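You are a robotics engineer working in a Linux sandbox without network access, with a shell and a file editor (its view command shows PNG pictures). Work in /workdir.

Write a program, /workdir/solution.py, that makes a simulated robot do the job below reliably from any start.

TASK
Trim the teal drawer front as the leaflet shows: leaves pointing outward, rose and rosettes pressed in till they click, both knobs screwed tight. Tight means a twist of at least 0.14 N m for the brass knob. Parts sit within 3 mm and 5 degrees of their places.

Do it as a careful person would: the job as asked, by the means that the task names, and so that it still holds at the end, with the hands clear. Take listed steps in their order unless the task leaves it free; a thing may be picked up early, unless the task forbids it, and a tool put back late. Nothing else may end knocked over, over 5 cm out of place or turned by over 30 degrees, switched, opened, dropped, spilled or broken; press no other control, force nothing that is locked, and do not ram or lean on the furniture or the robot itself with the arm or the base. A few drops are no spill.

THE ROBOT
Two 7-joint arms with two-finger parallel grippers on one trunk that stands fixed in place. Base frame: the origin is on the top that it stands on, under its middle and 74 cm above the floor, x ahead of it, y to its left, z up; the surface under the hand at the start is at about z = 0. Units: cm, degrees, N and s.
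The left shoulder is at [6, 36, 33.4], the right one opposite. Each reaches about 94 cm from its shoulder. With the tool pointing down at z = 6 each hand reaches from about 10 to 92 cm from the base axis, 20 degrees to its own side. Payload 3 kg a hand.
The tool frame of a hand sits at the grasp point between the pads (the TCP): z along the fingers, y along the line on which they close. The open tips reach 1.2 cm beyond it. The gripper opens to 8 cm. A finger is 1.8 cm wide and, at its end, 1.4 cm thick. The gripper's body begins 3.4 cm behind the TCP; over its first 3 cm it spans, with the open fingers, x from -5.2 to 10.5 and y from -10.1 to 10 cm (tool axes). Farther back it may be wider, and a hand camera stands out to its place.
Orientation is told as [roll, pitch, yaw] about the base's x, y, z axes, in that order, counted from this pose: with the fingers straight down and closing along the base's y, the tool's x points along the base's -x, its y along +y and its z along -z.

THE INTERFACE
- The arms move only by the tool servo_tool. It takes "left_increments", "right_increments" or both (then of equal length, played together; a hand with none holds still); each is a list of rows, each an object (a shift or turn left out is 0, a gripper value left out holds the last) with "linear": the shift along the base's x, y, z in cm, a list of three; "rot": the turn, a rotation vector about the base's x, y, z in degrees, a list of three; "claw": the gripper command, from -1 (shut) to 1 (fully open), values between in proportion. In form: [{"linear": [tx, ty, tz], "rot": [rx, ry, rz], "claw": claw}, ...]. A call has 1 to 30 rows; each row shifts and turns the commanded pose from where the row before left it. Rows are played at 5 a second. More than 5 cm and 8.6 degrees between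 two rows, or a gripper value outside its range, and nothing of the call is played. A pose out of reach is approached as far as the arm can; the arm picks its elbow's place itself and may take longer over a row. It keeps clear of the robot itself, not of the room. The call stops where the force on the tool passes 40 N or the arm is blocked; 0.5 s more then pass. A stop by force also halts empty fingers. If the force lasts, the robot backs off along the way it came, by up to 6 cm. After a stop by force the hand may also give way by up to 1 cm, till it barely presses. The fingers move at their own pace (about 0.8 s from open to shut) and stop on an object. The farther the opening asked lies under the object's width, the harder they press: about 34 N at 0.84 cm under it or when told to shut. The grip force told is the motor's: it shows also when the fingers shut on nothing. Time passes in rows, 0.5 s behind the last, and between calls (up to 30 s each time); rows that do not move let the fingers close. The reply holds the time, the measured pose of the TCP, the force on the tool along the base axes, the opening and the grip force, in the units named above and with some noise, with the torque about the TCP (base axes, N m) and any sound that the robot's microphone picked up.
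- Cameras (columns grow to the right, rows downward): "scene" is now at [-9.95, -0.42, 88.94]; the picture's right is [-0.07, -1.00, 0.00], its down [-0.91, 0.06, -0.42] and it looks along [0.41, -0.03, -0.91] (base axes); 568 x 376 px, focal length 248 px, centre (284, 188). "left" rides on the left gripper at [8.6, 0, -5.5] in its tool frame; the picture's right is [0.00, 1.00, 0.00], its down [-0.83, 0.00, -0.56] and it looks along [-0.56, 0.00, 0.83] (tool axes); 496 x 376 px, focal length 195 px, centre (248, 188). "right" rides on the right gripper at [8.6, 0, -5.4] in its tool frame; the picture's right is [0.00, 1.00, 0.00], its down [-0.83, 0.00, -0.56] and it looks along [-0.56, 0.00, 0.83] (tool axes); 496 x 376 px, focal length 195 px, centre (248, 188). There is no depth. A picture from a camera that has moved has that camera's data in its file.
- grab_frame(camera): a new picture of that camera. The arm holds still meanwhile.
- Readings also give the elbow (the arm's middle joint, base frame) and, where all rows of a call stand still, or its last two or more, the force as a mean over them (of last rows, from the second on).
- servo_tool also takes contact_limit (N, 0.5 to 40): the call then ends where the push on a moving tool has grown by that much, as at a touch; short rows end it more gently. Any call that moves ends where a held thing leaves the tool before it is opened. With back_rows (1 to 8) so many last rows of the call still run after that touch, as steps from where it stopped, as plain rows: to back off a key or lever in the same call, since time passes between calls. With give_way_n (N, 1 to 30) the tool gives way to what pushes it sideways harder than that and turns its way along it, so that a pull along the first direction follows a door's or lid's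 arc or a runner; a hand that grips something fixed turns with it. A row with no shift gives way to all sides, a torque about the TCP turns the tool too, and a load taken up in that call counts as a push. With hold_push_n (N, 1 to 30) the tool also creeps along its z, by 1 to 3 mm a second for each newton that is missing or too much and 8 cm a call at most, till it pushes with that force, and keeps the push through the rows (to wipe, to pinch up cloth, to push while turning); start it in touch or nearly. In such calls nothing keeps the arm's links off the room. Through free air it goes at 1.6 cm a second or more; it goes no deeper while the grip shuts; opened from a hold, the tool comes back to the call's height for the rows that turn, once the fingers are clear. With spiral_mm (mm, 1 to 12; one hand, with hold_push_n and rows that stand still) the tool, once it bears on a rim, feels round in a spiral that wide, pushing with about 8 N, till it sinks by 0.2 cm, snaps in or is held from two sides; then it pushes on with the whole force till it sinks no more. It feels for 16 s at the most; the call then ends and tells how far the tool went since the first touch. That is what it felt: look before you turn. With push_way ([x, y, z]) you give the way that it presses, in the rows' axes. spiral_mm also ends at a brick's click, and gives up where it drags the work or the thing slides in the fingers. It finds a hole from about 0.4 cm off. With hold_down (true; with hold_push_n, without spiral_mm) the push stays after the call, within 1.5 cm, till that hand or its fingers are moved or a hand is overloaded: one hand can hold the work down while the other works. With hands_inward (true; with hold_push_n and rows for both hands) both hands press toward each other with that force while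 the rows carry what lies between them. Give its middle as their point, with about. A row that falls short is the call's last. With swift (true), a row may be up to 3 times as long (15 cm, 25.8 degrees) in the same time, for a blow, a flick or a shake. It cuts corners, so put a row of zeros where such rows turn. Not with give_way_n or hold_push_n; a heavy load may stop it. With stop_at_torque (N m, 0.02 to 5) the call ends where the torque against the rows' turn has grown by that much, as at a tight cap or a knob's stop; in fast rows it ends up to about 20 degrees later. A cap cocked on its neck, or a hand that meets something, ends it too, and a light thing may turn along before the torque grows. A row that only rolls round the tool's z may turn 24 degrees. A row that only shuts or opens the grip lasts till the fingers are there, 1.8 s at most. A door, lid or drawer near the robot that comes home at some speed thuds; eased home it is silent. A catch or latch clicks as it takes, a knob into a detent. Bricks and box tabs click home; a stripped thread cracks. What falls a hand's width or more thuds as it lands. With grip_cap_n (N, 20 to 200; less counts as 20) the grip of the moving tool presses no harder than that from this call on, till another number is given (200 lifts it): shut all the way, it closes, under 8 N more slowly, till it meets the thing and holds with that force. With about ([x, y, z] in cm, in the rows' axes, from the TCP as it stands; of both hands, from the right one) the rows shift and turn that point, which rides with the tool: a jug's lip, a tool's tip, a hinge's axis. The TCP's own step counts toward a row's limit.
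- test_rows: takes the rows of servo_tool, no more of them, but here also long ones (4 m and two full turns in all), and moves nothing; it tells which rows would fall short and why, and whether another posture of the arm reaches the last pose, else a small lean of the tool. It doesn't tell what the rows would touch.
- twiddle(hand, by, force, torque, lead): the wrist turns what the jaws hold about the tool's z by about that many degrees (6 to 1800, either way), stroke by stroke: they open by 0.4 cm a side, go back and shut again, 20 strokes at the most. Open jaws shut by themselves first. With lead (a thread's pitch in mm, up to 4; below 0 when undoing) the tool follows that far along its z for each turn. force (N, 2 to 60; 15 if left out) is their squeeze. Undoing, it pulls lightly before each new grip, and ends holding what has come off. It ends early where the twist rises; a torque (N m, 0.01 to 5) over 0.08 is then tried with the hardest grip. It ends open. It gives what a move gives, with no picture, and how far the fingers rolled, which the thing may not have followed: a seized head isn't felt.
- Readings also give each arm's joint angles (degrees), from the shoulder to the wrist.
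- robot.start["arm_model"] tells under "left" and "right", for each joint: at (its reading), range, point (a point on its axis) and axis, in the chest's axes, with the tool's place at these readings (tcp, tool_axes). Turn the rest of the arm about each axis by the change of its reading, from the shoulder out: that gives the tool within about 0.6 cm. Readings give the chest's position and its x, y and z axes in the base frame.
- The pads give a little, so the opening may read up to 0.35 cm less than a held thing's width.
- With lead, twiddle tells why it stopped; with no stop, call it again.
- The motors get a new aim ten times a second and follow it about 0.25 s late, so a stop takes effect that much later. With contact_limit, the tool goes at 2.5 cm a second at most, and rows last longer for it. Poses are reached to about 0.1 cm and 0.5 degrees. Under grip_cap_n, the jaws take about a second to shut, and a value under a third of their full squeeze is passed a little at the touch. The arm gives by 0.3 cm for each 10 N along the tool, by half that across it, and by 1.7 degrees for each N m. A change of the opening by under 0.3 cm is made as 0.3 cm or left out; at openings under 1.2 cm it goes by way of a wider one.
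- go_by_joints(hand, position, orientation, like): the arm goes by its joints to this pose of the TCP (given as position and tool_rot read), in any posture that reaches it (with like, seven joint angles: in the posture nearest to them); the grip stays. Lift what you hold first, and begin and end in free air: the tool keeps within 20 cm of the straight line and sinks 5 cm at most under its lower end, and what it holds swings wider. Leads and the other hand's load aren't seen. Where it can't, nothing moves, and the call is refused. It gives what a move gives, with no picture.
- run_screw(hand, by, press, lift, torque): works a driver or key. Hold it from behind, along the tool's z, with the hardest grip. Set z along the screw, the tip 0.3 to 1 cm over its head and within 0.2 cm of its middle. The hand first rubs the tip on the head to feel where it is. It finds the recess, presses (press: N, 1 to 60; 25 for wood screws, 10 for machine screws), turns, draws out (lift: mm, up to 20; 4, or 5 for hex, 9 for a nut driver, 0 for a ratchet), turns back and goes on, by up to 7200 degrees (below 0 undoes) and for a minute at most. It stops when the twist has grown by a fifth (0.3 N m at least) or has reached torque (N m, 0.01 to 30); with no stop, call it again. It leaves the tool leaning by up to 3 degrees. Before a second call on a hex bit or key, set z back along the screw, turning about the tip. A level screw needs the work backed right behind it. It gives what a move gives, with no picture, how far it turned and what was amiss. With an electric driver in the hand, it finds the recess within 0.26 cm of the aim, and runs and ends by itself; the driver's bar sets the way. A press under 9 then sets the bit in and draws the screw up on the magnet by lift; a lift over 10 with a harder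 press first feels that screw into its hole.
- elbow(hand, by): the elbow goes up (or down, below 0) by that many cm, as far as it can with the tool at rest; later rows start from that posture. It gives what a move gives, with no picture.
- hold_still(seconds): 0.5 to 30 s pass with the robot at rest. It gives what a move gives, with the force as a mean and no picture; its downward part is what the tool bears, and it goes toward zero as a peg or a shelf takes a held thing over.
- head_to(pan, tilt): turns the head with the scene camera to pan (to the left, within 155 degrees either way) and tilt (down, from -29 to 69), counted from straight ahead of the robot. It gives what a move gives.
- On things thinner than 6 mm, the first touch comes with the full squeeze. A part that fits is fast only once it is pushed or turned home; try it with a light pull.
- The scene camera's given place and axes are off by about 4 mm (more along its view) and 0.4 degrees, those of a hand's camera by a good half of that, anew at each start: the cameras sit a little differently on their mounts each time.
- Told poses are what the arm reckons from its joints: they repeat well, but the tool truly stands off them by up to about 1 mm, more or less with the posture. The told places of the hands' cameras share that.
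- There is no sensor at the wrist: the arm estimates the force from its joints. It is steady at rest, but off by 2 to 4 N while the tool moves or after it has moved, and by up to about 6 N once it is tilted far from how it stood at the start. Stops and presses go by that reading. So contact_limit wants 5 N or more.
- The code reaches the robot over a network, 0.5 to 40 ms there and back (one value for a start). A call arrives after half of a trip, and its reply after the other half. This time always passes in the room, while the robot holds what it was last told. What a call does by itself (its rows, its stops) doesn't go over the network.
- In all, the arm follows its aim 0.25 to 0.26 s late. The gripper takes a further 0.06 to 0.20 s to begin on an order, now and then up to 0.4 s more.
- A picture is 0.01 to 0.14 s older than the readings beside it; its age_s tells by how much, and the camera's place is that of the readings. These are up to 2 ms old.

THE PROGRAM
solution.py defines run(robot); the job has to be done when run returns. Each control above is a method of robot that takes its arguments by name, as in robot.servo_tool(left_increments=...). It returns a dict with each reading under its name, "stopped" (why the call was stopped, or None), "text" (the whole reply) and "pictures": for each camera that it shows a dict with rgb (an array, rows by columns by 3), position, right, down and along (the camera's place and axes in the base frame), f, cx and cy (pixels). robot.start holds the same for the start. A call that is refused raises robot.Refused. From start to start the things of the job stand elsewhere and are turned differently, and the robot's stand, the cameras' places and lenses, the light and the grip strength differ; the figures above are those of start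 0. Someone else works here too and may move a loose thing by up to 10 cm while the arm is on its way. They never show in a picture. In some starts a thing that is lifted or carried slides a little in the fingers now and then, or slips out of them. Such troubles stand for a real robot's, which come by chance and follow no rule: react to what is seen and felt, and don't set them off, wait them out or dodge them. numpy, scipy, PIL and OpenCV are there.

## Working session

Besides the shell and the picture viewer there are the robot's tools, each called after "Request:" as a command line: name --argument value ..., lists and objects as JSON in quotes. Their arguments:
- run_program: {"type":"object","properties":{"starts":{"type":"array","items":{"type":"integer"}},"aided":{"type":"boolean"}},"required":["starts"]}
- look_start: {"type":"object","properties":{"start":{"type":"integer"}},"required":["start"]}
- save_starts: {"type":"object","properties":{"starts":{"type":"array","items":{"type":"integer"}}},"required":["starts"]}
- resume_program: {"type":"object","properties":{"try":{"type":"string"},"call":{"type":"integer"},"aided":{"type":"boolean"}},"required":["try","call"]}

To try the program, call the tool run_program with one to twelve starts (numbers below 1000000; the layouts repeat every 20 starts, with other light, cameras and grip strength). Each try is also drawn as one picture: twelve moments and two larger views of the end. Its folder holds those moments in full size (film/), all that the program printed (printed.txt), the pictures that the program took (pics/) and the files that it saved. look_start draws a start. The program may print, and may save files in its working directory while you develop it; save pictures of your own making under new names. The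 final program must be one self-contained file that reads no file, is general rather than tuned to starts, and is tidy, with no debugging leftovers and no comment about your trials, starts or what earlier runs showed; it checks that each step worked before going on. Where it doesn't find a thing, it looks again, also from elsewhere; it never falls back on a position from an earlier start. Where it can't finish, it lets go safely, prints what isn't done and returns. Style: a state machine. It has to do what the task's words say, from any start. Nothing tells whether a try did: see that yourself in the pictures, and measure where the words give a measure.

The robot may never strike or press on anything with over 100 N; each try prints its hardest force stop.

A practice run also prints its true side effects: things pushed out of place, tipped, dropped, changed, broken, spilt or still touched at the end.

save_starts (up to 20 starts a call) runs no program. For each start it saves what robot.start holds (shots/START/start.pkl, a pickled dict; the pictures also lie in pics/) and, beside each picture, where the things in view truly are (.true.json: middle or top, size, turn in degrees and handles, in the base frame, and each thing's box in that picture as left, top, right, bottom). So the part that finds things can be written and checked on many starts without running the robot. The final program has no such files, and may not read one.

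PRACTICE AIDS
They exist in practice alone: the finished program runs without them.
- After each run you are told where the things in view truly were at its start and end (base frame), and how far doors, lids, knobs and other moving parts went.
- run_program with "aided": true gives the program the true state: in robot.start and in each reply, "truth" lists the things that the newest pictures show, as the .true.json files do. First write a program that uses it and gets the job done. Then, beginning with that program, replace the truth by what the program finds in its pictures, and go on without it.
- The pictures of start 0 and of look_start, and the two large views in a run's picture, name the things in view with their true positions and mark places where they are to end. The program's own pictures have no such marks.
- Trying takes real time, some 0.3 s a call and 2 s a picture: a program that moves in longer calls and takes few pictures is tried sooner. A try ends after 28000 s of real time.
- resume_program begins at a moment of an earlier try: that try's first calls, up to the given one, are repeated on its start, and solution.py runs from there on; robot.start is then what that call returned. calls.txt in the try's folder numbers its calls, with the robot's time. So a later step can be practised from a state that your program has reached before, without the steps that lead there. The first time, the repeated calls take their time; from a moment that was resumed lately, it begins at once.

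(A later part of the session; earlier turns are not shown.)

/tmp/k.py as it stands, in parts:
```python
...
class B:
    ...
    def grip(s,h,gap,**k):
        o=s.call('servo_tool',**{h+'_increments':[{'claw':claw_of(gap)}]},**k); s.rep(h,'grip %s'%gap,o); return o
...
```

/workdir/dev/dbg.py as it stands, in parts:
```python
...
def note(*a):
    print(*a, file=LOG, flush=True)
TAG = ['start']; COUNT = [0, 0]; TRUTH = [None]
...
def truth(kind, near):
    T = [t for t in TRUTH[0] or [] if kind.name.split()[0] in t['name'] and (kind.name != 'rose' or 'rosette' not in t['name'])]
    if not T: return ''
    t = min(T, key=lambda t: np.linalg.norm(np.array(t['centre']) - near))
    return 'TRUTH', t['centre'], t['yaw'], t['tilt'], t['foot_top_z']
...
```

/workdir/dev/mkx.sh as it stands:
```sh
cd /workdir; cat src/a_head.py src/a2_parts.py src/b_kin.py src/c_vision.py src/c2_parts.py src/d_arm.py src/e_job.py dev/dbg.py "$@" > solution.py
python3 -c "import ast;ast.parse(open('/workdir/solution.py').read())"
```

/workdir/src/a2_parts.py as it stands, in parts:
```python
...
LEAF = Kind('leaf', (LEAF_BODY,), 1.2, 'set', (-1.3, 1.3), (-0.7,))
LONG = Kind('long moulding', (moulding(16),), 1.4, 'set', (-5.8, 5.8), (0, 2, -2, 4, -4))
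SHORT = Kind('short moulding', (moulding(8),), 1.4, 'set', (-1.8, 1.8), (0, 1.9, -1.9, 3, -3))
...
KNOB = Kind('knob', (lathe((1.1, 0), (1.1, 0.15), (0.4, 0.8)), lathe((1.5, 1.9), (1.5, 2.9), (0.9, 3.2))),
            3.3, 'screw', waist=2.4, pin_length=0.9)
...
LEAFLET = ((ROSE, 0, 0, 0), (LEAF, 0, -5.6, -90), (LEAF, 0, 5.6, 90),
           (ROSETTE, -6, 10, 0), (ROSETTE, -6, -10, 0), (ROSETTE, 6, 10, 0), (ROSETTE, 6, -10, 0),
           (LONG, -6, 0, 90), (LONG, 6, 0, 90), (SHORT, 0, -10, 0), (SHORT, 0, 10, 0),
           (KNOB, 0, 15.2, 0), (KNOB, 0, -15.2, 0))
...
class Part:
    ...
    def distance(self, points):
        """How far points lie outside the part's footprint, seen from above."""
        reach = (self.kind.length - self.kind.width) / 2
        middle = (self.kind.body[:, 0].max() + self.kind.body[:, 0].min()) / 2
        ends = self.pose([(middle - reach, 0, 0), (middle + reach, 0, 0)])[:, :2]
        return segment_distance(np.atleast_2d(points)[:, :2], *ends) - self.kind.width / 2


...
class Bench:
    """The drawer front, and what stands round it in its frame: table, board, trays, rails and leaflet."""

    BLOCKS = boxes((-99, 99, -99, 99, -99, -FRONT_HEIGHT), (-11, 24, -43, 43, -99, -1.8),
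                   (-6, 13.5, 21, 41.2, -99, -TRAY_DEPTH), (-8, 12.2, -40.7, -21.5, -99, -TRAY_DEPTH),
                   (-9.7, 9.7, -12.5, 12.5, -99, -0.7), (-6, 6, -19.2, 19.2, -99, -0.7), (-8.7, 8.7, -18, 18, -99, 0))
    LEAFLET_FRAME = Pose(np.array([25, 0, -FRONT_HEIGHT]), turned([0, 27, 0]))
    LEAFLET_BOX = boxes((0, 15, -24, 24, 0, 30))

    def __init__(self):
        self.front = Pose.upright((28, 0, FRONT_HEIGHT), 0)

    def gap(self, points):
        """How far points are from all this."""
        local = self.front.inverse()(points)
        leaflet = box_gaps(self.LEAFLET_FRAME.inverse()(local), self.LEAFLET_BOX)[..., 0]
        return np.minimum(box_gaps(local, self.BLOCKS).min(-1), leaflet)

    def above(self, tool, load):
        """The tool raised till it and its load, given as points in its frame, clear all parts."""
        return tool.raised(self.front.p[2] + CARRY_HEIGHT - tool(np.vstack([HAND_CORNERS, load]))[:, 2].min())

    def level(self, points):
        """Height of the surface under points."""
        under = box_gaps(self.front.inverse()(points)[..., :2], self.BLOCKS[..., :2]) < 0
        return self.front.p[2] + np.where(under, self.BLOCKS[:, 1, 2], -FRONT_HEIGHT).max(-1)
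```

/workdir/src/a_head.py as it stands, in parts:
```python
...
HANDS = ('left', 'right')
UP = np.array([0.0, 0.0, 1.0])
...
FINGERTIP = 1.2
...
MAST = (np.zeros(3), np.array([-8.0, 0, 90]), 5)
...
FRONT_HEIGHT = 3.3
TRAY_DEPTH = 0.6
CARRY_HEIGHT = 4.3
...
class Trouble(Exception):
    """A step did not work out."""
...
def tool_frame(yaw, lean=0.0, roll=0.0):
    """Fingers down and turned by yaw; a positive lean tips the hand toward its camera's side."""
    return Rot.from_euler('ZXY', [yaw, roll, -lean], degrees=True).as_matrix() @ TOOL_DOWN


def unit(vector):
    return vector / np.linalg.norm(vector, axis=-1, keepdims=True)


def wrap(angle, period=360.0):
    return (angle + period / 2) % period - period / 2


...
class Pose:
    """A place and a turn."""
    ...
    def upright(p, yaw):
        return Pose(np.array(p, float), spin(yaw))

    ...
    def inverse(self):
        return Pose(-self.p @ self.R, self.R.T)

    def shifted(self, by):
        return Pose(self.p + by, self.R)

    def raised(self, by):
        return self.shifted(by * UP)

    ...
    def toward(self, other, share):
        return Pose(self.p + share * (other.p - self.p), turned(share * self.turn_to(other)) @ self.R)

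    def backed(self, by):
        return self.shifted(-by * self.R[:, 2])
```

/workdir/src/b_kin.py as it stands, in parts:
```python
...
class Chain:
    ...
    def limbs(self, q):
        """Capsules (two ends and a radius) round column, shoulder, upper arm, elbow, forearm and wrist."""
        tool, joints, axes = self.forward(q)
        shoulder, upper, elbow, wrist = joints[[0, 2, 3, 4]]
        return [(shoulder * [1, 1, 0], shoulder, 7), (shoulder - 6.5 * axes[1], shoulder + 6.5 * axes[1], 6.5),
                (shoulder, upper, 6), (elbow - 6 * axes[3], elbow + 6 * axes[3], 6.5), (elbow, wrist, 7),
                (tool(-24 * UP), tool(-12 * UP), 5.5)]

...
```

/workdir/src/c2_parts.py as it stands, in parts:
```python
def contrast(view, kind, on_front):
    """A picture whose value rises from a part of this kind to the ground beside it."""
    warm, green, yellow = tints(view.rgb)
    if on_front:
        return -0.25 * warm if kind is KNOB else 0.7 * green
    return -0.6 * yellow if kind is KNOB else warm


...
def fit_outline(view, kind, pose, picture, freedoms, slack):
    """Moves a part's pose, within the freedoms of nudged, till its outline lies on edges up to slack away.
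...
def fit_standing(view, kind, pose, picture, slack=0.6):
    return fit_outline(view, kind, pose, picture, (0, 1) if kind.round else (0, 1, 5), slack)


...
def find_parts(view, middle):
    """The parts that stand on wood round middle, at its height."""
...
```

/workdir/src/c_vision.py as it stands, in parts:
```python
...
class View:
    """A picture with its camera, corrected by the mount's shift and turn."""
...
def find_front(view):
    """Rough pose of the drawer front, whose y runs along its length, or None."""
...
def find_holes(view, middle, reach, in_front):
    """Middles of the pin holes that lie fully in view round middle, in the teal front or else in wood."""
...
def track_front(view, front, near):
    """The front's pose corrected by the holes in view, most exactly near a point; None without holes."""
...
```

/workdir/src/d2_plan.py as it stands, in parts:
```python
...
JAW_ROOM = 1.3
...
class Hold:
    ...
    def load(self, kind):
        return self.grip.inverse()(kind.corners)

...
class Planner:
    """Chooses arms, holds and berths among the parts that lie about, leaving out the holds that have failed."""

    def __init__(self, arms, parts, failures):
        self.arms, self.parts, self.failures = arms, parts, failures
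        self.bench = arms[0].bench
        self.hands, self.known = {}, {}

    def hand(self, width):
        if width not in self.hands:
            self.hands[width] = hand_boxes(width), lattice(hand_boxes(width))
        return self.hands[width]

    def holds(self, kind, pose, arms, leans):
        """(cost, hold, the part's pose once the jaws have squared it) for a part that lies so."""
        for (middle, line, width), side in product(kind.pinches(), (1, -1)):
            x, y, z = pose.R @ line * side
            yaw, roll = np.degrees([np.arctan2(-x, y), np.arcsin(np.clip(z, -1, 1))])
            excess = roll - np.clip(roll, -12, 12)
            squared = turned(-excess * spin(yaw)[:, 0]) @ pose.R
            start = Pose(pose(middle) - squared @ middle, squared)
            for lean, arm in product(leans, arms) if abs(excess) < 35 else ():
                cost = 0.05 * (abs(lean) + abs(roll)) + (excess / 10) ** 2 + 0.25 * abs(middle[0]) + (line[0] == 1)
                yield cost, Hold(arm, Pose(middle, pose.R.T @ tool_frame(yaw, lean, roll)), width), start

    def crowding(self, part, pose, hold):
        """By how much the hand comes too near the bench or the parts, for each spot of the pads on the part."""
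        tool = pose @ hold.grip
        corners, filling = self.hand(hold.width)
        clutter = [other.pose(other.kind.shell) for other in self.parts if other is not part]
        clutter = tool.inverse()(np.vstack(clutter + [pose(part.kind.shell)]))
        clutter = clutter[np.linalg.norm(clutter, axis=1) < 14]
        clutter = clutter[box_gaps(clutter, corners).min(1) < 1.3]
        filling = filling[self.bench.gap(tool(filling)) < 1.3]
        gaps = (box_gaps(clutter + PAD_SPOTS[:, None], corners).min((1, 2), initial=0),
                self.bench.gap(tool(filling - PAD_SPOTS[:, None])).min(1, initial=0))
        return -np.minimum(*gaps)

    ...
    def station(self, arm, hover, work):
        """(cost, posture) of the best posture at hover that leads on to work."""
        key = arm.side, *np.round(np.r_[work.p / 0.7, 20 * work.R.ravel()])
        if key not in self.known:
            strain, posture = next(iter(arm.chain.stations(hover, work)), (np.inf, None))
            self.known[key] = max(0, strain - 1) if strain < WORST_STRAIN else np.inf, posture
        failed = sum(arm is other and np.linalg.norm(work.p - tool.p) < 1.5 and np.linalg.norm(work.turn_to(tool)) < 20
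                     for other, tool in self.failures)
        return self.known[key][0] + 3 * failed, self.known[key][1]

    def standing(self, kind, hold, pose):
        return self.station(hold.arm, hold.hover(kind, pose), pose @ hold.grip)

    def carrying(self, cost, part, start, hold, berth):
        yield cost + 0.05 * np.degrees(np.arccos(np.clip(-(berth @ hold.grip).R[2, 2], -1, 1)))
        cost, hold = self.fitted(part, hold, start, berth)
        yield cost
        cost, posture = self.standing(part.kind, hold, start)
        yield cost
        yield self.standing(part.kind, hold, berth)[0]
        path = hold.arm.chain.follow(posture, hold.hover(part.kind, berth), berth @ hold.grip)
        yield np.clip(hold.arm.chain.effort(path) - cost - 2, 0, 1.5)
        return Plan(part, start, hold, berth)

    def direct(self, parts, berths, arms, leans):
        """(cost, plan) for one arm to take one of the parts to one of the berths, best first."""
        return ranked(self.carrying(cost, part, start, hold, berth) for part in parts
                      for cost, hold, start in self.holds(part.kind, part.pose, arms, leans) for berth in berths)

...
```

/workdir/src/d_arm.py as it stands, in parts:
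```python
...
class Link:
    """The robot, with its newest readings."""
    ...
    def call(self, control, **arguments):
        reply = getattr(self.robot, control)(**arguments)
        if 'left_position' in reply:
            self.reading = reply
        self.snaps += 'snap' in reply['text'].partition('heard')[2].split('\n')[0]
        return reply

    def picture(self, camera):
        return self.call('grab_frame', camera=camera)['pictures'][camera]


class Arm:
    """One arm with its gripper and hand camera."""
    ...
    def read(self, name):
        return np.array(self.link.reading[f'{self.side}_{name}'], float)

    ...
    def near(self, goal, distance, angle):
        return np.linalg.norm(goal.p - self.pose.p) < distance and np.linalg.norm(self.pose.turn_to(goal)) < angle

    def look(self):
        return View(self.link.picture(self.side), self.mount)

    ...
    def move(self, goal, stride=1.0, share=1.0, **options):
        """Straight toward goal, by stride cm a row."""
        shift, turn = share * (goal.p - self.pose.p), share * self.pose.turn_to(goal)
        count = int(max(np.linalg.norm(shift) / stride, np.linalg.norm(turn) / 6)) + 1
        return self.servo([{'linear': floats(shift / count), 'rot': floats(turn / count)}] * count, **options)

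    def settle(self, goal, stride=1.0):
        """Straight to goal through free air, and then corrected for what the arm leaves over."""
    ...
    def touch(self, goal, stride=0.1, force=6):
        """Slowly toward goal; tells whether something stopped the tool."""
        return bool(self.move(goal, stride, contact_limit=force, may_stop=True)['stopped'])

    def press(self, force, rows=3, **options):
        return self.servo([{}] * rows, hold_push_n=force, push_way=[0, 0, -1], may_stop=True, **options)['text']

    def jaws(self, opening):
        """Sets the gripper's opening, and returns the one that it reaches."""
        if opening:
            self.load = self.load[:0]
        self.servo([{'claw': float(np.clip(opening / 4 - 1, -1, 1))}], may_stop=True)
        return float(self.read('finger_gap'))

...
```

```bash
cd /workdir && python3 - <<'E'
s=open('src/d2_plan.py').read()
s=s.replace('''    """Chooses arms, holds and berths among the parts that lie about, leaving out the holds that have failed."""

    def __init__(self, arms, parts, failures):
        self.arms, self.parts, self.failures = arms, parts, failures
        self.bench = arms[0].bench
        self.hands, self.known = {}, {}
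''','''    """Chooses arms, holds and berths among the parts on the bench, and shuns the tool poses that have failed."""

    def __init__(self, arms, bench):
        self.arms, self.bench = arms, bench
        self.failures = []
        self.hands, self.known = {}, {}
''').replace("for other in self.parts if","for other in self.bench.parts if")
s=s.replace("0.25 * abs(middle[0])","0.4 * abs(middle[0])").replace("max(0, strain - 1) if","max(0, strain - 1.3) if")
s=s.replace('''        cost, posture = self.standing(part.kind, hold, start)
        yield cost
        yield self.standing(part.kind, hold, berth)[0]
''','''        yield self.standing(part.kind, hold, berth)[0]
        cost, posture = self.standing(part.kind, hold, start)
        yield cost
''').replace("- cost - 2, 0, 1.5)","- cost - 2.5, 0, 1.5)")
open('src/d2_plan.py','w').write(s)
s=open('src/a2_parts.py').read()
s=s.replace('''        self.front = Pose.upright((28, 0, FRONT_HEIGHT), 0)
''','''        self.front = Pose.upright((28, 0, FRONT_HEIGHT), 0)
        self.loose, self.seated = [], []

    @property
    def parts(self):
        return self.loose + [Part(part.kind, self.front @ part.pose) for part in self.seated]
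''')
s=s.replace('''    """The drawer front, and what stands round it in its frame: table, board, trays, rails and leaflet."""''','''    """The drawer front, the parts, and what stands round the front in its frame: table, board, trays, rails, leaflet."""''')
open('src/a2_parts.py','w').write(s)
E
cat > src/e_job.py <<'E'
# ---------------------------------------------------------------- the job

KNOB_TORQUE = 0.2
TROUBLES_PER_STEP = 7
UPRIGHT_LEANS = (0, 8, -8, 15, -15, 25, -25)
LYING_LEANS = (0, 10, -10, 20, -20, 28, -30, -37, -44)


class Job:
    """The state machine. Each state is a method that returns the next state, or None at the end."""

    def __init__(self, robot):
        self.link = Link(robot)
        self.bench = Bench()
        self.arms = [Arm(self.link, side, self.bench) for side in HANDS]
        self.planner = Planner(self.arms, self.bench)
        self.todo = [Part(kind, Pose.upright((x, y, 0), yaw)) for kind, x, y, yaw in LEAFLET]
        self.left_out = []
        self.vacant = []
        self.arm = self.arms[0]
        self.plan = self.clue = None
        self.ready = self.to_seat = False
        self.troubles = self.snaps_before = 0

    def run(self):
        state = self.locate
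        while state:
            try:
                state = state()
            except (Trouble, self.link.robot.Refused) as trouble:
                print(f'{state.__name__}: {trouble}')
                self.troubles += 1
                state = self.recover

    # ---- helpers

    def other(self, arm):
        return self.arms[arm is self.arms[0]]

    def mind(self, arm):
        """Makes this the working arm, with the other one as an obstacle where it now stands."""
        self.arm, other = arm, self.other(arm)
        arm.chain.obstacles = [MAST] + other.chain.limbs(other.posture)

    def park(self, arm):
        self.mind(arm)
        arm.park()

    def travel(self, arm, hover, work=None):
        self.park(self.other(arm))
        self.mind(arm)
        arm.travel(hover, work or hover.raised(-1))

    def plan_alone(self):
        """Lets each arm count on the other one being parked."""
        for arm in self.arms:
            arm.chain.obstacles = [MAST] + self.other(arm).chain.limbs(self.other(arm).rest_posture)

    def track(self, view, near):
        self.bench.front = track_front(view, self.bench.front, near) or self.bench.front

    @property
    def berth(self):
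        """Where the part in hand is to stand; a seat goes with the front, which has some play."""
        if not self.to_seat:
            return self.plan.berth
        seat = self.bench.front @ self.todo[0].pose
        return seat @ Pose.upright((0, 0, 0), 180 * (abs(wrap(seat.yaw - self.plan.berth.yaw)) > 90))

    # ---- getting ready

    def locate(self):
        """Finds the front in the head camera's picture, with the arms out of the way."""
        self.plan_alone()
        for arm in self.arms:
            arm.move(arm.rest, 3)
        for pan, tilt in ((0, 65), (0, 55), (20, 65), (-20, 65)):
            self.link.call('head_to', pan=pan, tilt=tilt)
            front = find_front(View(self.link.picture('scene')))
            if front:
                self.bench.front = front
                self.planner.known.clear()
                return self.calibrate
        raise Trouble('the drawer front is not in view')

    def calibrate(self):
        """Learns how each hand camera sits, from the front's holes and a touch on its face."""
        for arm in self.arms:
            pictures = []
            for place, yaw in (((4, 0, 14), 0), ((0, -2 * arm.sign, 11), -90 * arm.sign), ((-3, 0, 12), 180)):
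                self.travel(arm, self.bench.front @ Pose(np.array(place, float), tool_frame(yaw)))
                pictures.append(arm.look().picture)
            _, self.bench.front = calibrate(pictures, self.bench.front)
            face = self.bench.front @ Pose(np.array([3, 0, FINGERTIP]), tool_frame(180))
            arm.jaws(2)
            arm.move(face.raised(1.2), 1.5)
            if not arm.touch(face.raised(-1.2)):
                raise Trouble('the fingers did not meet the front')
            level = arm.pose.p[2] - FINGERTIP
            arm.move(face.raised(7))
            arm.mount, self.bench.front = calibrate(pictures, self.bench.front, level)
            arm.jaws(8)
            self.survey(arm)
        self.ready = True
        return self.choose

    def survey(self, arm):
        """Notes the parts that stand in the tray on this arm's side."""
        front = self.bench.front
        for x, y, z in ((6, 31, 15), (8, 28, 13), (5, 34, 17)):
            self.travel(arm, front @ Pose(np.array([x, y * arm.sign, z], float), tool_frame(0, -25)))
            for part in find_parts(arm.look(), front((2, 31 * arm.sign, -TRAY_DEPTH))):
                if all(other.distance(part.pose.p)[0] > 0.3 for other in self.bench.loose):
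                    self.bench.loose.append(Part(part.kind, Pose(part.pose.p, front.R)) if part.kind.round else part)
            stocked = [part for part in self.bench.loose if (front.inverse()(part.pose.p)[1] > 0) == (arm.sign > 0)]
            if len(stocked) >= sum(part.kind.round == stocked[0].kind.round for part in self.todo if stocked) > 0:
                return

    # ---- one part

    def choose(self):
        """Plans the leaflet's next step."""
        self.plan = None
        if not self.todo:
            return self.finish
        if not self.ready:
            return self.locate if self.troubles < TROUBLES_PER_STEP else self.finish
        if self.troubles >= TROUBLES_PER_STEP:
            self.left_out.append(self.todo.pop(0))
            self.troubles = 0
            return self.choose
        kind, seat = self.todo[0].kind, self.bench.front @ self.todo[0].pose
        parts = [part for part in self.bench.loose if part.kind is kind]
        if len(parts) < sum(part.kind is kind for part in self.todo):
            return self.search
        seats = [seat @ Pose.upright((0, 0, 0), turn) for turn in ((0, 180) if kind in (LONG, SHORT) else (0,))]
        far_arms = [arm for arm in self.arms if arm.sign * self.todo[0].pose.p[1] < 0]
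        self.plan_alone()
        for _, self.plan in self.planner.direct(parts, seats, far_arms if kind is KNOB else self.arms, UPRIGHT_LEANS):
            self.to_seat = True
            return self.approach
        self.troubles += TROUBLES_PER_STEP
        raise Trouble(f'no hand can take the {kind.name} to its place')

    def approach(self):
        """Goes above the part, and makes sure of its place."""
        plan, hold, kind = self.plan, self.plan.hold, self.plan.part.kind
        self.clue = plan.start.p
        hold.arm.jaws(hold.width + JAW_ROOM)
        self.travel(hold.arm, hold.hover(kind, plan.start), plan.start @ hold.grip)
        if self.to_seat:
            view = hold.arm.look()
            freedoms = (0, 1) if kind.round else (0, 1, 5) if kind is LEAF else (1, 5)
            pose, share = fit_outline(view, kind, plan.start, contrast(view, kind, False), freedoms, 0.6)
            note('HOVER', (pose.p - plan.start.p).round(2), round(pose.yaw, 1), round(share, 2))
            if share < 0.35:
                raise Trouble(f'the {kind.name} is not where it was')
            plan.start = pose
        return self.grasp

    def grasp(self):
        plan, hold, kind, arm = self.plan, self.plan.hold, self.plan.part.kind, self.arm
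        tool = plan.start @ hold.grip
        arm.settle(tool.raised(plan.start(kind.corners)[:, 2].max() - tool.p[2] + FINGERTIP + 0.8))
        if arm.touch(tool, 0.4, 10) and arm.pose.p[2] > tool.p[2] + 0.35:
            raise Trouble(f'the fingers met something above the {kind.name}')
        if not arm.near(tool, 0.12, 0.7):
            arm.touch(arm.pose.toward(tool, 0.5), 0.4, 10)
        self.close_on(hold, plan.start)
        return self.lift

    def close_on(self, hold, pose):
        """Shuts the jaws on the part, and notes how it then sits between them."""
        gap = hold.arm.jaws(0)
        if not -0.6 < gap - hold.width < 0.25:
            raise Trouble(f'the fingers missed the {self.plan.part.kind.name}')
        off = (hold.arm.pose.p - (pose @ hold.grip).p) @ hold.arm.pose.R * [1, 0, 1]
        hold.grip = hold.grip.shifted(hold.grip.R @ off)
        hold.arm.load = hold.load(self.plan.part.kind)

    def lift(self):
        """Draws the part up. The holes that it leaves in the tray tell exactly where its pins are."""
        plan, hold, kind, arm = self.plan, self.plan.hold, self.plan.part.kind, self.arm
        arm.move(arm.pose.raised(1.2), 0.3)
        hover = hold.hover(kind, plan.start)
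        arm.move(hover)
        if not self.to_seat:
            return self.hand_over if plan.second else self.carry
        if kind in (LONG, SHORT):
            arm.move(hover.shifted(2.2 * hover.R[:, 1]))
        holes = find_holes(arm.look(), plan.start.p, kind.length / 2 + 1.5, False)
        offsets = (holes[:, None] - plan.start(kind.pin_roots)).reshape(-1, 3)
        offsets = offsets[np.linalg.norm(offsets, axis=1) < 0.75]
        note('HOLES', offsets.round(2).tolist())
        if len(offsets):
            along = hold.grip.R[:, 0] * [1, 1, 0]
            hold.grip = hold.grip.shifted(-unit(along) * (offsets.mean(0) @ plan.start.R @ unit(along)))
            plan.part.pose = plan.start.shifted(offsets.mean(0))
        return self.carry

    def hand_over(self):
        """Passes a part that was picked up askew to the other hand, which takes it the right way up."""
        plan, giver, taker = self.plan, self.plan.hold.arm, self.plan.second.arm
        given, taken = plan.meeting @ plan.hold.grip, plan.meeting @ plan.second.grip
        self.travel(giver, given, given.backed(7))
        giver.settle(given)
        taker.jaws(plan.second.width + JAW_ROOM + 0.4)
        self.mind(taker)
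        taker.travel(taken.backed(12), taken)
        taker.settle(taken.backed(3.5), 2)
        if taker.touch(taken, 0.4, 10) and not taker.near(taken, 0.4, 3):
            raise Trouble('the hands met before the part was between the fingers')
        self.close_on(plan.second, plan.meeting)
        giver.jaws(plan.hold.width + JAW_ROOM + 0.4)
        plan.hold, plan.second = plan.second, None
        giver.move(given.backed(3), 0.5)
        giver.move(given.backed(12), 2)
        return self.carry

    def carry(self):
        """Brings the part above its berth, and looks at the holes there."""
        hold, kind = self.plan.hold, self.plan.part.kind
        hover = hold.hover(kind, self.berth)
        aside = 2.2 * hover.R[:, 1] * (self.to_seat and kind in (LONG, SHORT))
        self.travel(hold.arm, hover.shifted(aside), self.berth @ hold.grip)
        if self.to_seat:
            self.track(hold.arm.look(), self.berth.p)
            hold.arm.move(hold.hover(kind, self.berth))
        return self.insert

    def insert(self):
        """Lowers the pins into their holes, and feels for the holes where they bear beside them."""
        kind, arm = self.plan.part.kind, self.arm
        goal = self.berth @ self.plan.hold.grip
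        lowest = 0.62 if kind is KNOB and self.to_seat else 0.13 if kind.fixing == 'click' and self.to_seat else 0
        self.snaps_before = self.link.snaps
        for spiral in (4, 7):
            arm.settle(goal.raised(kind.pin_length + 0.55))
            arm.touch(goal.raised(-0.3))
            landed = arm.pose.p[2] - goal.p[2]
            note('INSERT', (arm.pose.p - goal.p).round(2))
            if landed > lowest + 0.12:
                arm.press(10, spiral_mm=spiral)
                note('SPIRAL', (arm.pose.p - goal.p).round(2))
            height = arm.pose.p[2] - goal.p[2]
            if height < max(lowest + 0.12, kind.pin_length - 0.2, landed - 0.2):
                return self.fasten if self.to_seat else self.release
        if self.to_seat and kind.fixing != 'set':
            return self.fasten
        raise Trouble(f'the pins of the {kind.name} do not find their holes')

    def fasten(self):
        """Presses a rose or rosette in till it clicks, and screws a knob tight."""
        kind, arm = self.plan.part.kind, self.arm
        if kind.fixing == 'click' and self.link.snaps == self.snaps_before:
            arm.press(28, 10)
        if kind.fixing != 'screw':
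            return self.release
        arm.load = arm.load[:0]
        for _ in range(5):
            reply = self.link.call('twiddle', hand=arm.side, by=1800, lead=1.0, torque=KNOB_TORQUE)
            if 'torque asked' in reply['text']:
                return self.release
            if 'blocked' in reply['text'] or 'hold nothing' in reply['text']:
                break
        raise Trouble('the knob does not come tight')

    def release(self):
        arm, kind = self.arm, self.plan.part.kind
        arm.jaws(self.plan.hold.width + 1.0)
        arm.move(arm.pose.raised(1.5), 0.5)
        arm.move(arm.pose.raised(CARRY_HEIGHT - 0.7))
        self.clue = self.berth.p
        return self.inspect

    def inspect(self):
        """Looks whether the part stands in its berth, and feels whether it is all the way down."""
        plan, kind, arm = self.plan, self.plan.part.kind, self.arm
        view = arm.look()
        if self.to_seat:
            self.track(view, self.berth.p)
        pose, share = fit_standing(view, kind, self.berth, contrast(view, kind, self.to_seat))
        off = (self.berth.inverse() @ pose)
        note('CHECK', off.p.round(2), round(off.yaw, 1), round(share, 2), truth(kind, pose.p))
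        if share < 0.3 or abs(off.yaw) > 5 or np.linalg.norm(off.p * [kind.round, 1, 0]) > 0.5:
            raise Trouble(f'the {kind.name} does not stand in its place')
        proud = self.feel(self.berth(kind.height * UP), kind.fixing == 'click' and self.to_seat)
        note('FEEL', round(proud, 2))
        if abs(proud) > 0.25:
            raise Trouble(f'the top of the {kind.name} is {proud:.1f} cm off')
        self.bench.loose.remove(plan.part)
        if self.to_seat:
            self.bench.seated.append(self.todo.pop(0))
            self.vacant.append(plan.part)
            self.troubles = 0
        else:
            self.bench.loose.append(Part(kind, self.berth))
        return self.choose

    def feel(self, top, to_click):
        """Pushes the shut fingertips down on a point, and tells how far above it they bear."""
        arm = self.arm
        turn = arm.pose.R
        tool = Pose(top - turn @ [0.9 * np.clip(-7 * turn[2, 0], -1, 1), 0, FINGERTIP], turn)
        arm.jaws(0)
        arm.move(tool.raised(1.1), 1.5)
        arm.touch(tool.raised(-0.6))
        if arm.pose.p[2] > tool.p[2] + 0.15 or to_click and self.link.snaps == self.snaps_before:
            arm.press(28 if to_click else 15, 8)
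            arm.move(arm.pose.raised(0.6), 0.3)
            arm.touch(tool.raised(-0.6))
        proud = arm.pose.p[2] - tool.p[2]
        arm.move(self.bench.above(tool, arm.load).raised(1), 1.5)
        return proud

    # ---- when something went wrong

    def recover(self):
        """Puts down what the hands hold and gets them clear; the part that was in work then counts as lost."""
        plan, self.plan = self.plan, None
        if plan:
            self.planner.failures.append((self.arm, self.arm.pose))
            self.bench.loose.remove(plan.part)
        return self.finish

    def search(self):
        return self.finish

    def finish(self):
        for arm in self.arms:
            self.park(arm)
        for part in self.left_out + self.todo:
            print(f'Not done: the {part.kind.name} at {part.pose.p[0]:g}, {part.pose.p[1]:g} cm from the middle of the front.')


def run(robot):
    Job(robot).run()
E
for f in dev/mk.sh dev/mkx.sh; do sed -i 's#src/c2_parts.py src/d_arm.py src/e_job.py#src/c2_parts.py $(ls src/c3*.py 2>/dev/null) src/d_arm.py src/d2_plan.py src/e_job.py#' $f; done
cat >> dev/dbg.py <<'E'
def _traced(name):
    f = getattr(Job, name)
    def g(self):
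        if name == 'approach':
            p = self.plan; TAG[0] = p.part.kind.name.split()[0] + str(len(self.bench.seated))
            note('PLAN', TAG[0], p.hold.arm.side, p.start.p.round(2), p.hold.grip.p.round(2), 'yaw', round(wrap((p.start @ p.hold.grip).yaw + 180)), 'lean', round(np.degrees(np.arcsin(-(p.start @ p.hold.grip).R[2, 0]))), 'second', p.second and p.second.grip.p.round(2), 'berth', p.berth.p.round(1), 'cpu', round(time.process_time()))
        try: return f(self)
        except Exception as e:
            note('TROUBLE', name, TAG[0], repr(e)); raise
    g.__name__ = name
    setattr(Job, name, g)
for _n in ('locate', 'calibrate', 'choose', 'approach', 'grasp', 'lift', 'hand_over', 'carry', 'insert', 'fasten', 'release', 'inspect', 'recover', 'search', 'examine', 'review', 'finish'):
    if hasattr(Job, _n): _traced(_n)
E
bash dev/mk.sh
```

```text
(no output)
```

Request:
run_program --starts '[1,2,3,4]' --aided true

```text
start 1: the program ran to its end; ended at 121 s after 76 calls; force stops 0; side effects: none; picture: runs/018_start1/film.png
truly, at the start (base frame, cm): long beaded moulding middle [28.5, 31.0, 3.0], turned 0.0 degrees; long beaded moulding middle [28.5, 26.0, 3.0], turned 0.0 degrees; short beaded moulding middle [24.5, 21.0, 3.0], turned 0.0 degrees; short beaded moulding middle [24.5, 16.0, 3.0], turned 0.0 degrees; cast leaf middle [35.4, 21.0, 2.9], turned 0.0 degrees; cast leaf middle [35.4, 16.0, 2.9], turned 0.0 degrees; small cast rosette middle [20.5, -31.5, 3.3], turned -90.0 degrees; small cast rosette middle [28.0, -31.5, 3.3], turned -90.0 degrees; large cast rose middle [28.0, -38.5, 3.6], turned -90.0 degrees; brass knob middle [35.5, -31.5, 3.9], turned -90.0 degrees; brass knob middle [35.5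, -38.5, 3.9], turned -90.0 degrees; drawer front leaflet middle [61.0, -7.5, 13.3], turned -90.0 degrees; trim carrying board middle [32.5, -7.5, 1.4], turned -90.0 degrees; drawer front middle [26.0, -7.5, 2.4], turned -90.0 degrees
truly, at the end (base frame, cm): long beaded moulding middle [28.5, 31.0, 3.0], turned 0.0 degrees; long beaded moulding middle [28.5, 26.0, 3.0], turned 0.0 degrees; short beaded moulding middle [24.5, 21.0, 3.0], turned 0.0 degrees; short beaded moulding middle [24.5, 16.0, 3.0], turned 0.0 degrees; cast leaf middle [35.4, 21.0, 2.9], turned 0.0 degrees; cast leaf middle [33.3, 2.9, 4.3], turned -25.0 degrees; small cast rosette middle [20.5, -31.5, 3.3], turned -90.0 degrees; small cast rosette middle [20.5, -38.5, 3.3], turned -90.0 degrees; small cast rosette middle [20.5, -45.5, 3.3], turned -90.0 degrees; small cast rosette middle [28.0, -31.5, 3.3], turned -90.0 degrees; large cast rose middle [26.0, -7.5, 4.2], turned -90.0 degrees; brass knob middle [35.5, -31.5, 3.9], turned -90.0 degrees; brass knob middle [35.5, -38.5, 3.9], turned -90.0 degrees
carry: the part slipped out of the left hand
Not done: the leaf at 0, -5.6 cm from the middle of the front.
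Not done: the leaf at 0, 5.6 cm from the middle of the front.
Not done: the rosette at -6, 10 cm from the middle of the front.
Not done: the rosette at -6, -10 cm from the middle of the front.
Not done: the rosette at 6, 10 cm from the middle of the front.
Not done: the rosette at 6, -10 cm from the middle of the front.
Not done: the long moulding at -6, 0 cm from the middle of the front.
Not done: the long moulding at 6, 0 cm from the middle of the front.
Not done: the short moulding at 0, -10 cm from the middle of the front.
Not done: the short moulding at 0, 10 cm from the middle of the front.
Not done: the knob at 0, 15.2 cm from the middle of the front.
Not done: the knob at 0, -15.2 cm from the middle of the front.

start 2: the program ran to its end; ended at 907 s after 390 calls; force stops 0; side effects: none; picture: runs/018_start2/film.png
truly, at the start (base frame, cm): long beaded moulding middle [33.5, 36.0, 3.0], turned 0.0 degrees; long beaded moulding middle [33.5, 31.0, 3.0], turned 0.0 degrees; short beaded moulding middle [29.5, 26.0, 3.0], turned 0.0 degrees; short beaded moulding middle [29.5, 21.0, 3.0], turned 0.0 degrees; cast leaf middle [40.4, 26.0, 2.9], turned 0.0 degrees; cast leaf middle [40.4, 21.0, 2.9], turned 0.0 degrees; small cast rosette middle [25.5, -26.5, 3.3], turned -90.0 degrees; small cast rosette middle [25.5, -33.5, 3.3], turned -90.0 degrees; small cast rosette middle [25.5, -40.5, 3.3], turned -90.0 degrees; small cast rosette middle [33.0, -26.5, 3.3], turned -90.0 degrees; large cast rose middle [33.0, -33.5, 3.6], turned -90.0 degrees; brass knob middle [40.5, -26.5, 3.9], turned -90.0 degrees; brass knob middle [40.5, -33.5, 3.9], turned -90.0 degrees; drawer front leaflet middle [66.4, -0.3, 13.3], turned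 -90.0 degrees; trim carrying board middle [37.5, -2.5, 1.4], turned -90.0 degrees
truly, at the end (base frame, cm): long beaded moulding middle [25.0, -2.4, 3.6], turned -90.0 degrees; long beaded moulding middle [37.0, -2.5, 3.6], turned -90.0 degrees; short beaded moulding middle [31.0, 7.5, 3.6], turned 0.0 degrees; short beaded moulding middle [30.9, -12.5, 3.6], turned 0.0 degrees; cast leaf middle [31.0, 3.0, 3.5], turned 90.0 degrees; cast leaf middle [30.9, -7.9, 3.5], turned -90.0 degrees; small cast rosette middle [25.0, 7.6, 3.9], turned -90.0 degrees; small cast rosette middle [37.0, 7.5, 3.9], turned -90.0 degrees; small cast rosette middle [36.9, -12.5, 3.9], turned -90.0 degrees; small cast rosette middle [24.9, -12.4, 3.9], turned -89.0 degrees; large cast rose middle [31.0, -2.5, 4.2], turned -90.0 degrees; brass knob middle [31.0, 12.7, 4.5], turned -85.0 degrees; brass knob middle [30.9, -17.7, 4.5], turned -85.0 degrees

start 3: the program ran to its end; ended at 315 s after 197 calls; force stops 0; side effects: none; picture: runs/018_start3/film.png
truly, at the start (base frame, cm): long beaded moulding middle [28.5, 41.0, 3.0], turned 0.0 degrees; long beaded moulding middle [28.5, 36.0, 3.0], turned 0.0 degrees; short beaded moulding middle [24.5, 31.0, 3.0], turned 0.0 degrees; short beaded moulding middle [24.5, 26.0, 3.0], turned 0.0 degrees; cast leaf middle [35.4, 31.0, 2.9], turned 0.0 degrees; cast leaf middle [35.4, 26.0, 2.9], turned 0.0 degrees; small cast rosette middle [20.5, -21.5, 3.3], turned -90.0 degrees; small cast rosette middle [20.5, -28.5, 3.3], turned -90.0 degrees; small cast rosette middle [20.5, -35.5, 3.3], turned -90.0 degrees; small cast rosette middle [28.0, -21.5, 3.3], turned -90.0 degrees; large cast rose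 middle [28.0, -28.5, 3.6], turned -90.0 degrees; brass knob middle [35.5, -21.5, 3.9], turned -90.0 degrees; brass knob middle [35.5, -28.5, 3.9], turned -90.0 degrees; drawer front leaflet middle [61.4, 1.4, 13.3], turned -91.0 degrees; trim carrying board middle [32.5, 2.5, 1.4], turned -90.0 degrees; drawer front middle [26.0, 2.5, 2.4], turned -90.0 degrees
truly, at the end (base frame, cm): long beaded moulding middle [28.5, 41.0, 3.0], turned 0.0 degrees; long beaded moulding middle [28.5, 36.0, 3.0], turned 0.0 degrees; short beaded moulding middle [24.5, 31.0, 3.0], turned 0.0 degrees; short beaded moulding middle [24.5, 26.0, 3.0], turned 0.0 degrees; cast leaf middle [26.0, -2.9, 3.5], turned -90.0 degrees; cast leaf middle [26.0, 8.0, 3.5], turned 90.0 degrees; small cast rosette middle [20.0, -7.5, 3.9], turned -90.0 degrees; small cast rosette middle [20.5, -28.5, 3.3], turned -90.0 degrees; small cast rosette middle [20.5, -35.5, 3.3], turned -90.0 degrees; small cast rosette middle [20.0, 12.5, 3.9], turned -105.0 degrees; large cast rose middle [26.0, 2.6, 4.2], turned -90.0 degrees; brass knob middle [35.5, -21.5, 3.9], turned -90.0 degrees; brass knob middle [35.5, -28.5, 3.9], turned -90.0 degrees
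approach: the left arm finds no way to [ 20. -28.  10.]
Not done: the rosette at 6, 10 cm from the middle of the front.
Not done: the rosette at 6, -10 cm from the middle of the front.
Not done: the long moulding at -6, 0 cm from the middle of the front.
Not done: the long moulding at 6, 0 cm from the middle of the front.
Not done: the short moulding at 0, -10 cm from the middle of the front.
Not done: the short moulding at 0, 10 cm from the middle of the front.
Not done: the knob at 0, 15.2 cm from the middle of the front.
Not done: the knob at 0, -15.2 cm from the middle of the front.

start 4: the program ran to its end; ended at 465 s after 312 calls; force stops 0; side effects: none; picture: runs/018_start4/film.png
truly, at the start (base frame, cm): long beaded moulding middle [33.5, 46.0, 3.0], turned 0.0 degrees; long beaded moulding middle [33.5, 41.0, 3.0], turned 0.0 degrees; short beaded moulding middle [29.5, 36.0, 3.0], turned 0.0 degrees; short beaded moulding middle [29.5, 31.0, 3.0], turned 0.0 degrees; cast leaf middle [40.3, 36.0, 2.9], turned 0.0 degrees; cast leaf middle [40.3, 31.0, 2.9], turned 0.0 degrees; small cast rosette middle [25.5, -16.5, 3.3], turned -90.0 degrees; small cast rosette middle [25.5, -23.5, 3.3], turned -90.0 degrees; small cast rosette middle [25.5, -30.5, 3.3], turned -90.0 degrees; small cast rosette middle [33.0, -16.5, 3.3], turned -90.0 degrees; large cast rose middle [33.0, -23.5, 3.6], turned -90.0 degrees; brass knob middle [40.5, -16.5, 3.9], turned -90.0 degrees; brass knob middle [40.5, -23.5, 3.9], turned -90.0 degrees; drawer front leaflet middle [66.0, 7.5, 13.3], turned -90.0 degrees; trim carrying board middle [37.5, 7.5, 1.4], turned -90.0 degrees; drawer front middle [31.0, 7.5, 2.4], turned -90.0 degrees
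truly, at the end (base frame, cm): long beaded moulding middle [24.9, 7.6, 3.6], turned 90.0 degrees; long beaded moulding middle [36.9, 7.5, 3.6], turned -90.0 degrees; short beaded moulding middle [29.5, 36.0, 3.0], turned 0.0 degrees; short beaded moulding middle [29.5, 31.0, 3.0], turned 0.0 degrees; cast leaf middle [30.9, 13.0, 3.5], turned 90.0 degrees; cast leaf middle [30.9, 2.1, 3.5], turned -90.0 degrees; small cast rosette middle [36.9, 17.6, 3.9], turned -90.0 degrees; small cast rosette middle [24.9, -2.4, 3.9], turned -80.0 degrees; small cast rosette middle [36.9, -2.4, 3.9], turned -89.0 degrees; small cast rosette middle [24.9, 17.6, 3.9], turned -90.0 degrees; large cast rose middle [30.9, 7.6, 4.2], turned -96.0 degrees; brass knob middle [40.5, -16.5, 3.9], turned -90.0 degrees; brass knob middle [40.5, -23.5, 3.9], turned -90.0 degrees
approach: the right arm finds no way to [27. 36. 10.]
Not done: the short moulding at 0, -10 cm from the middle of the front.
Not done: the short moulding at 0, 10 cm from the middle of the front.
Not done: the knob at 0, 15.2 cm from the middle of the front.
Not done: the knob at 0, -15.2 cm from the middle of the front.
```

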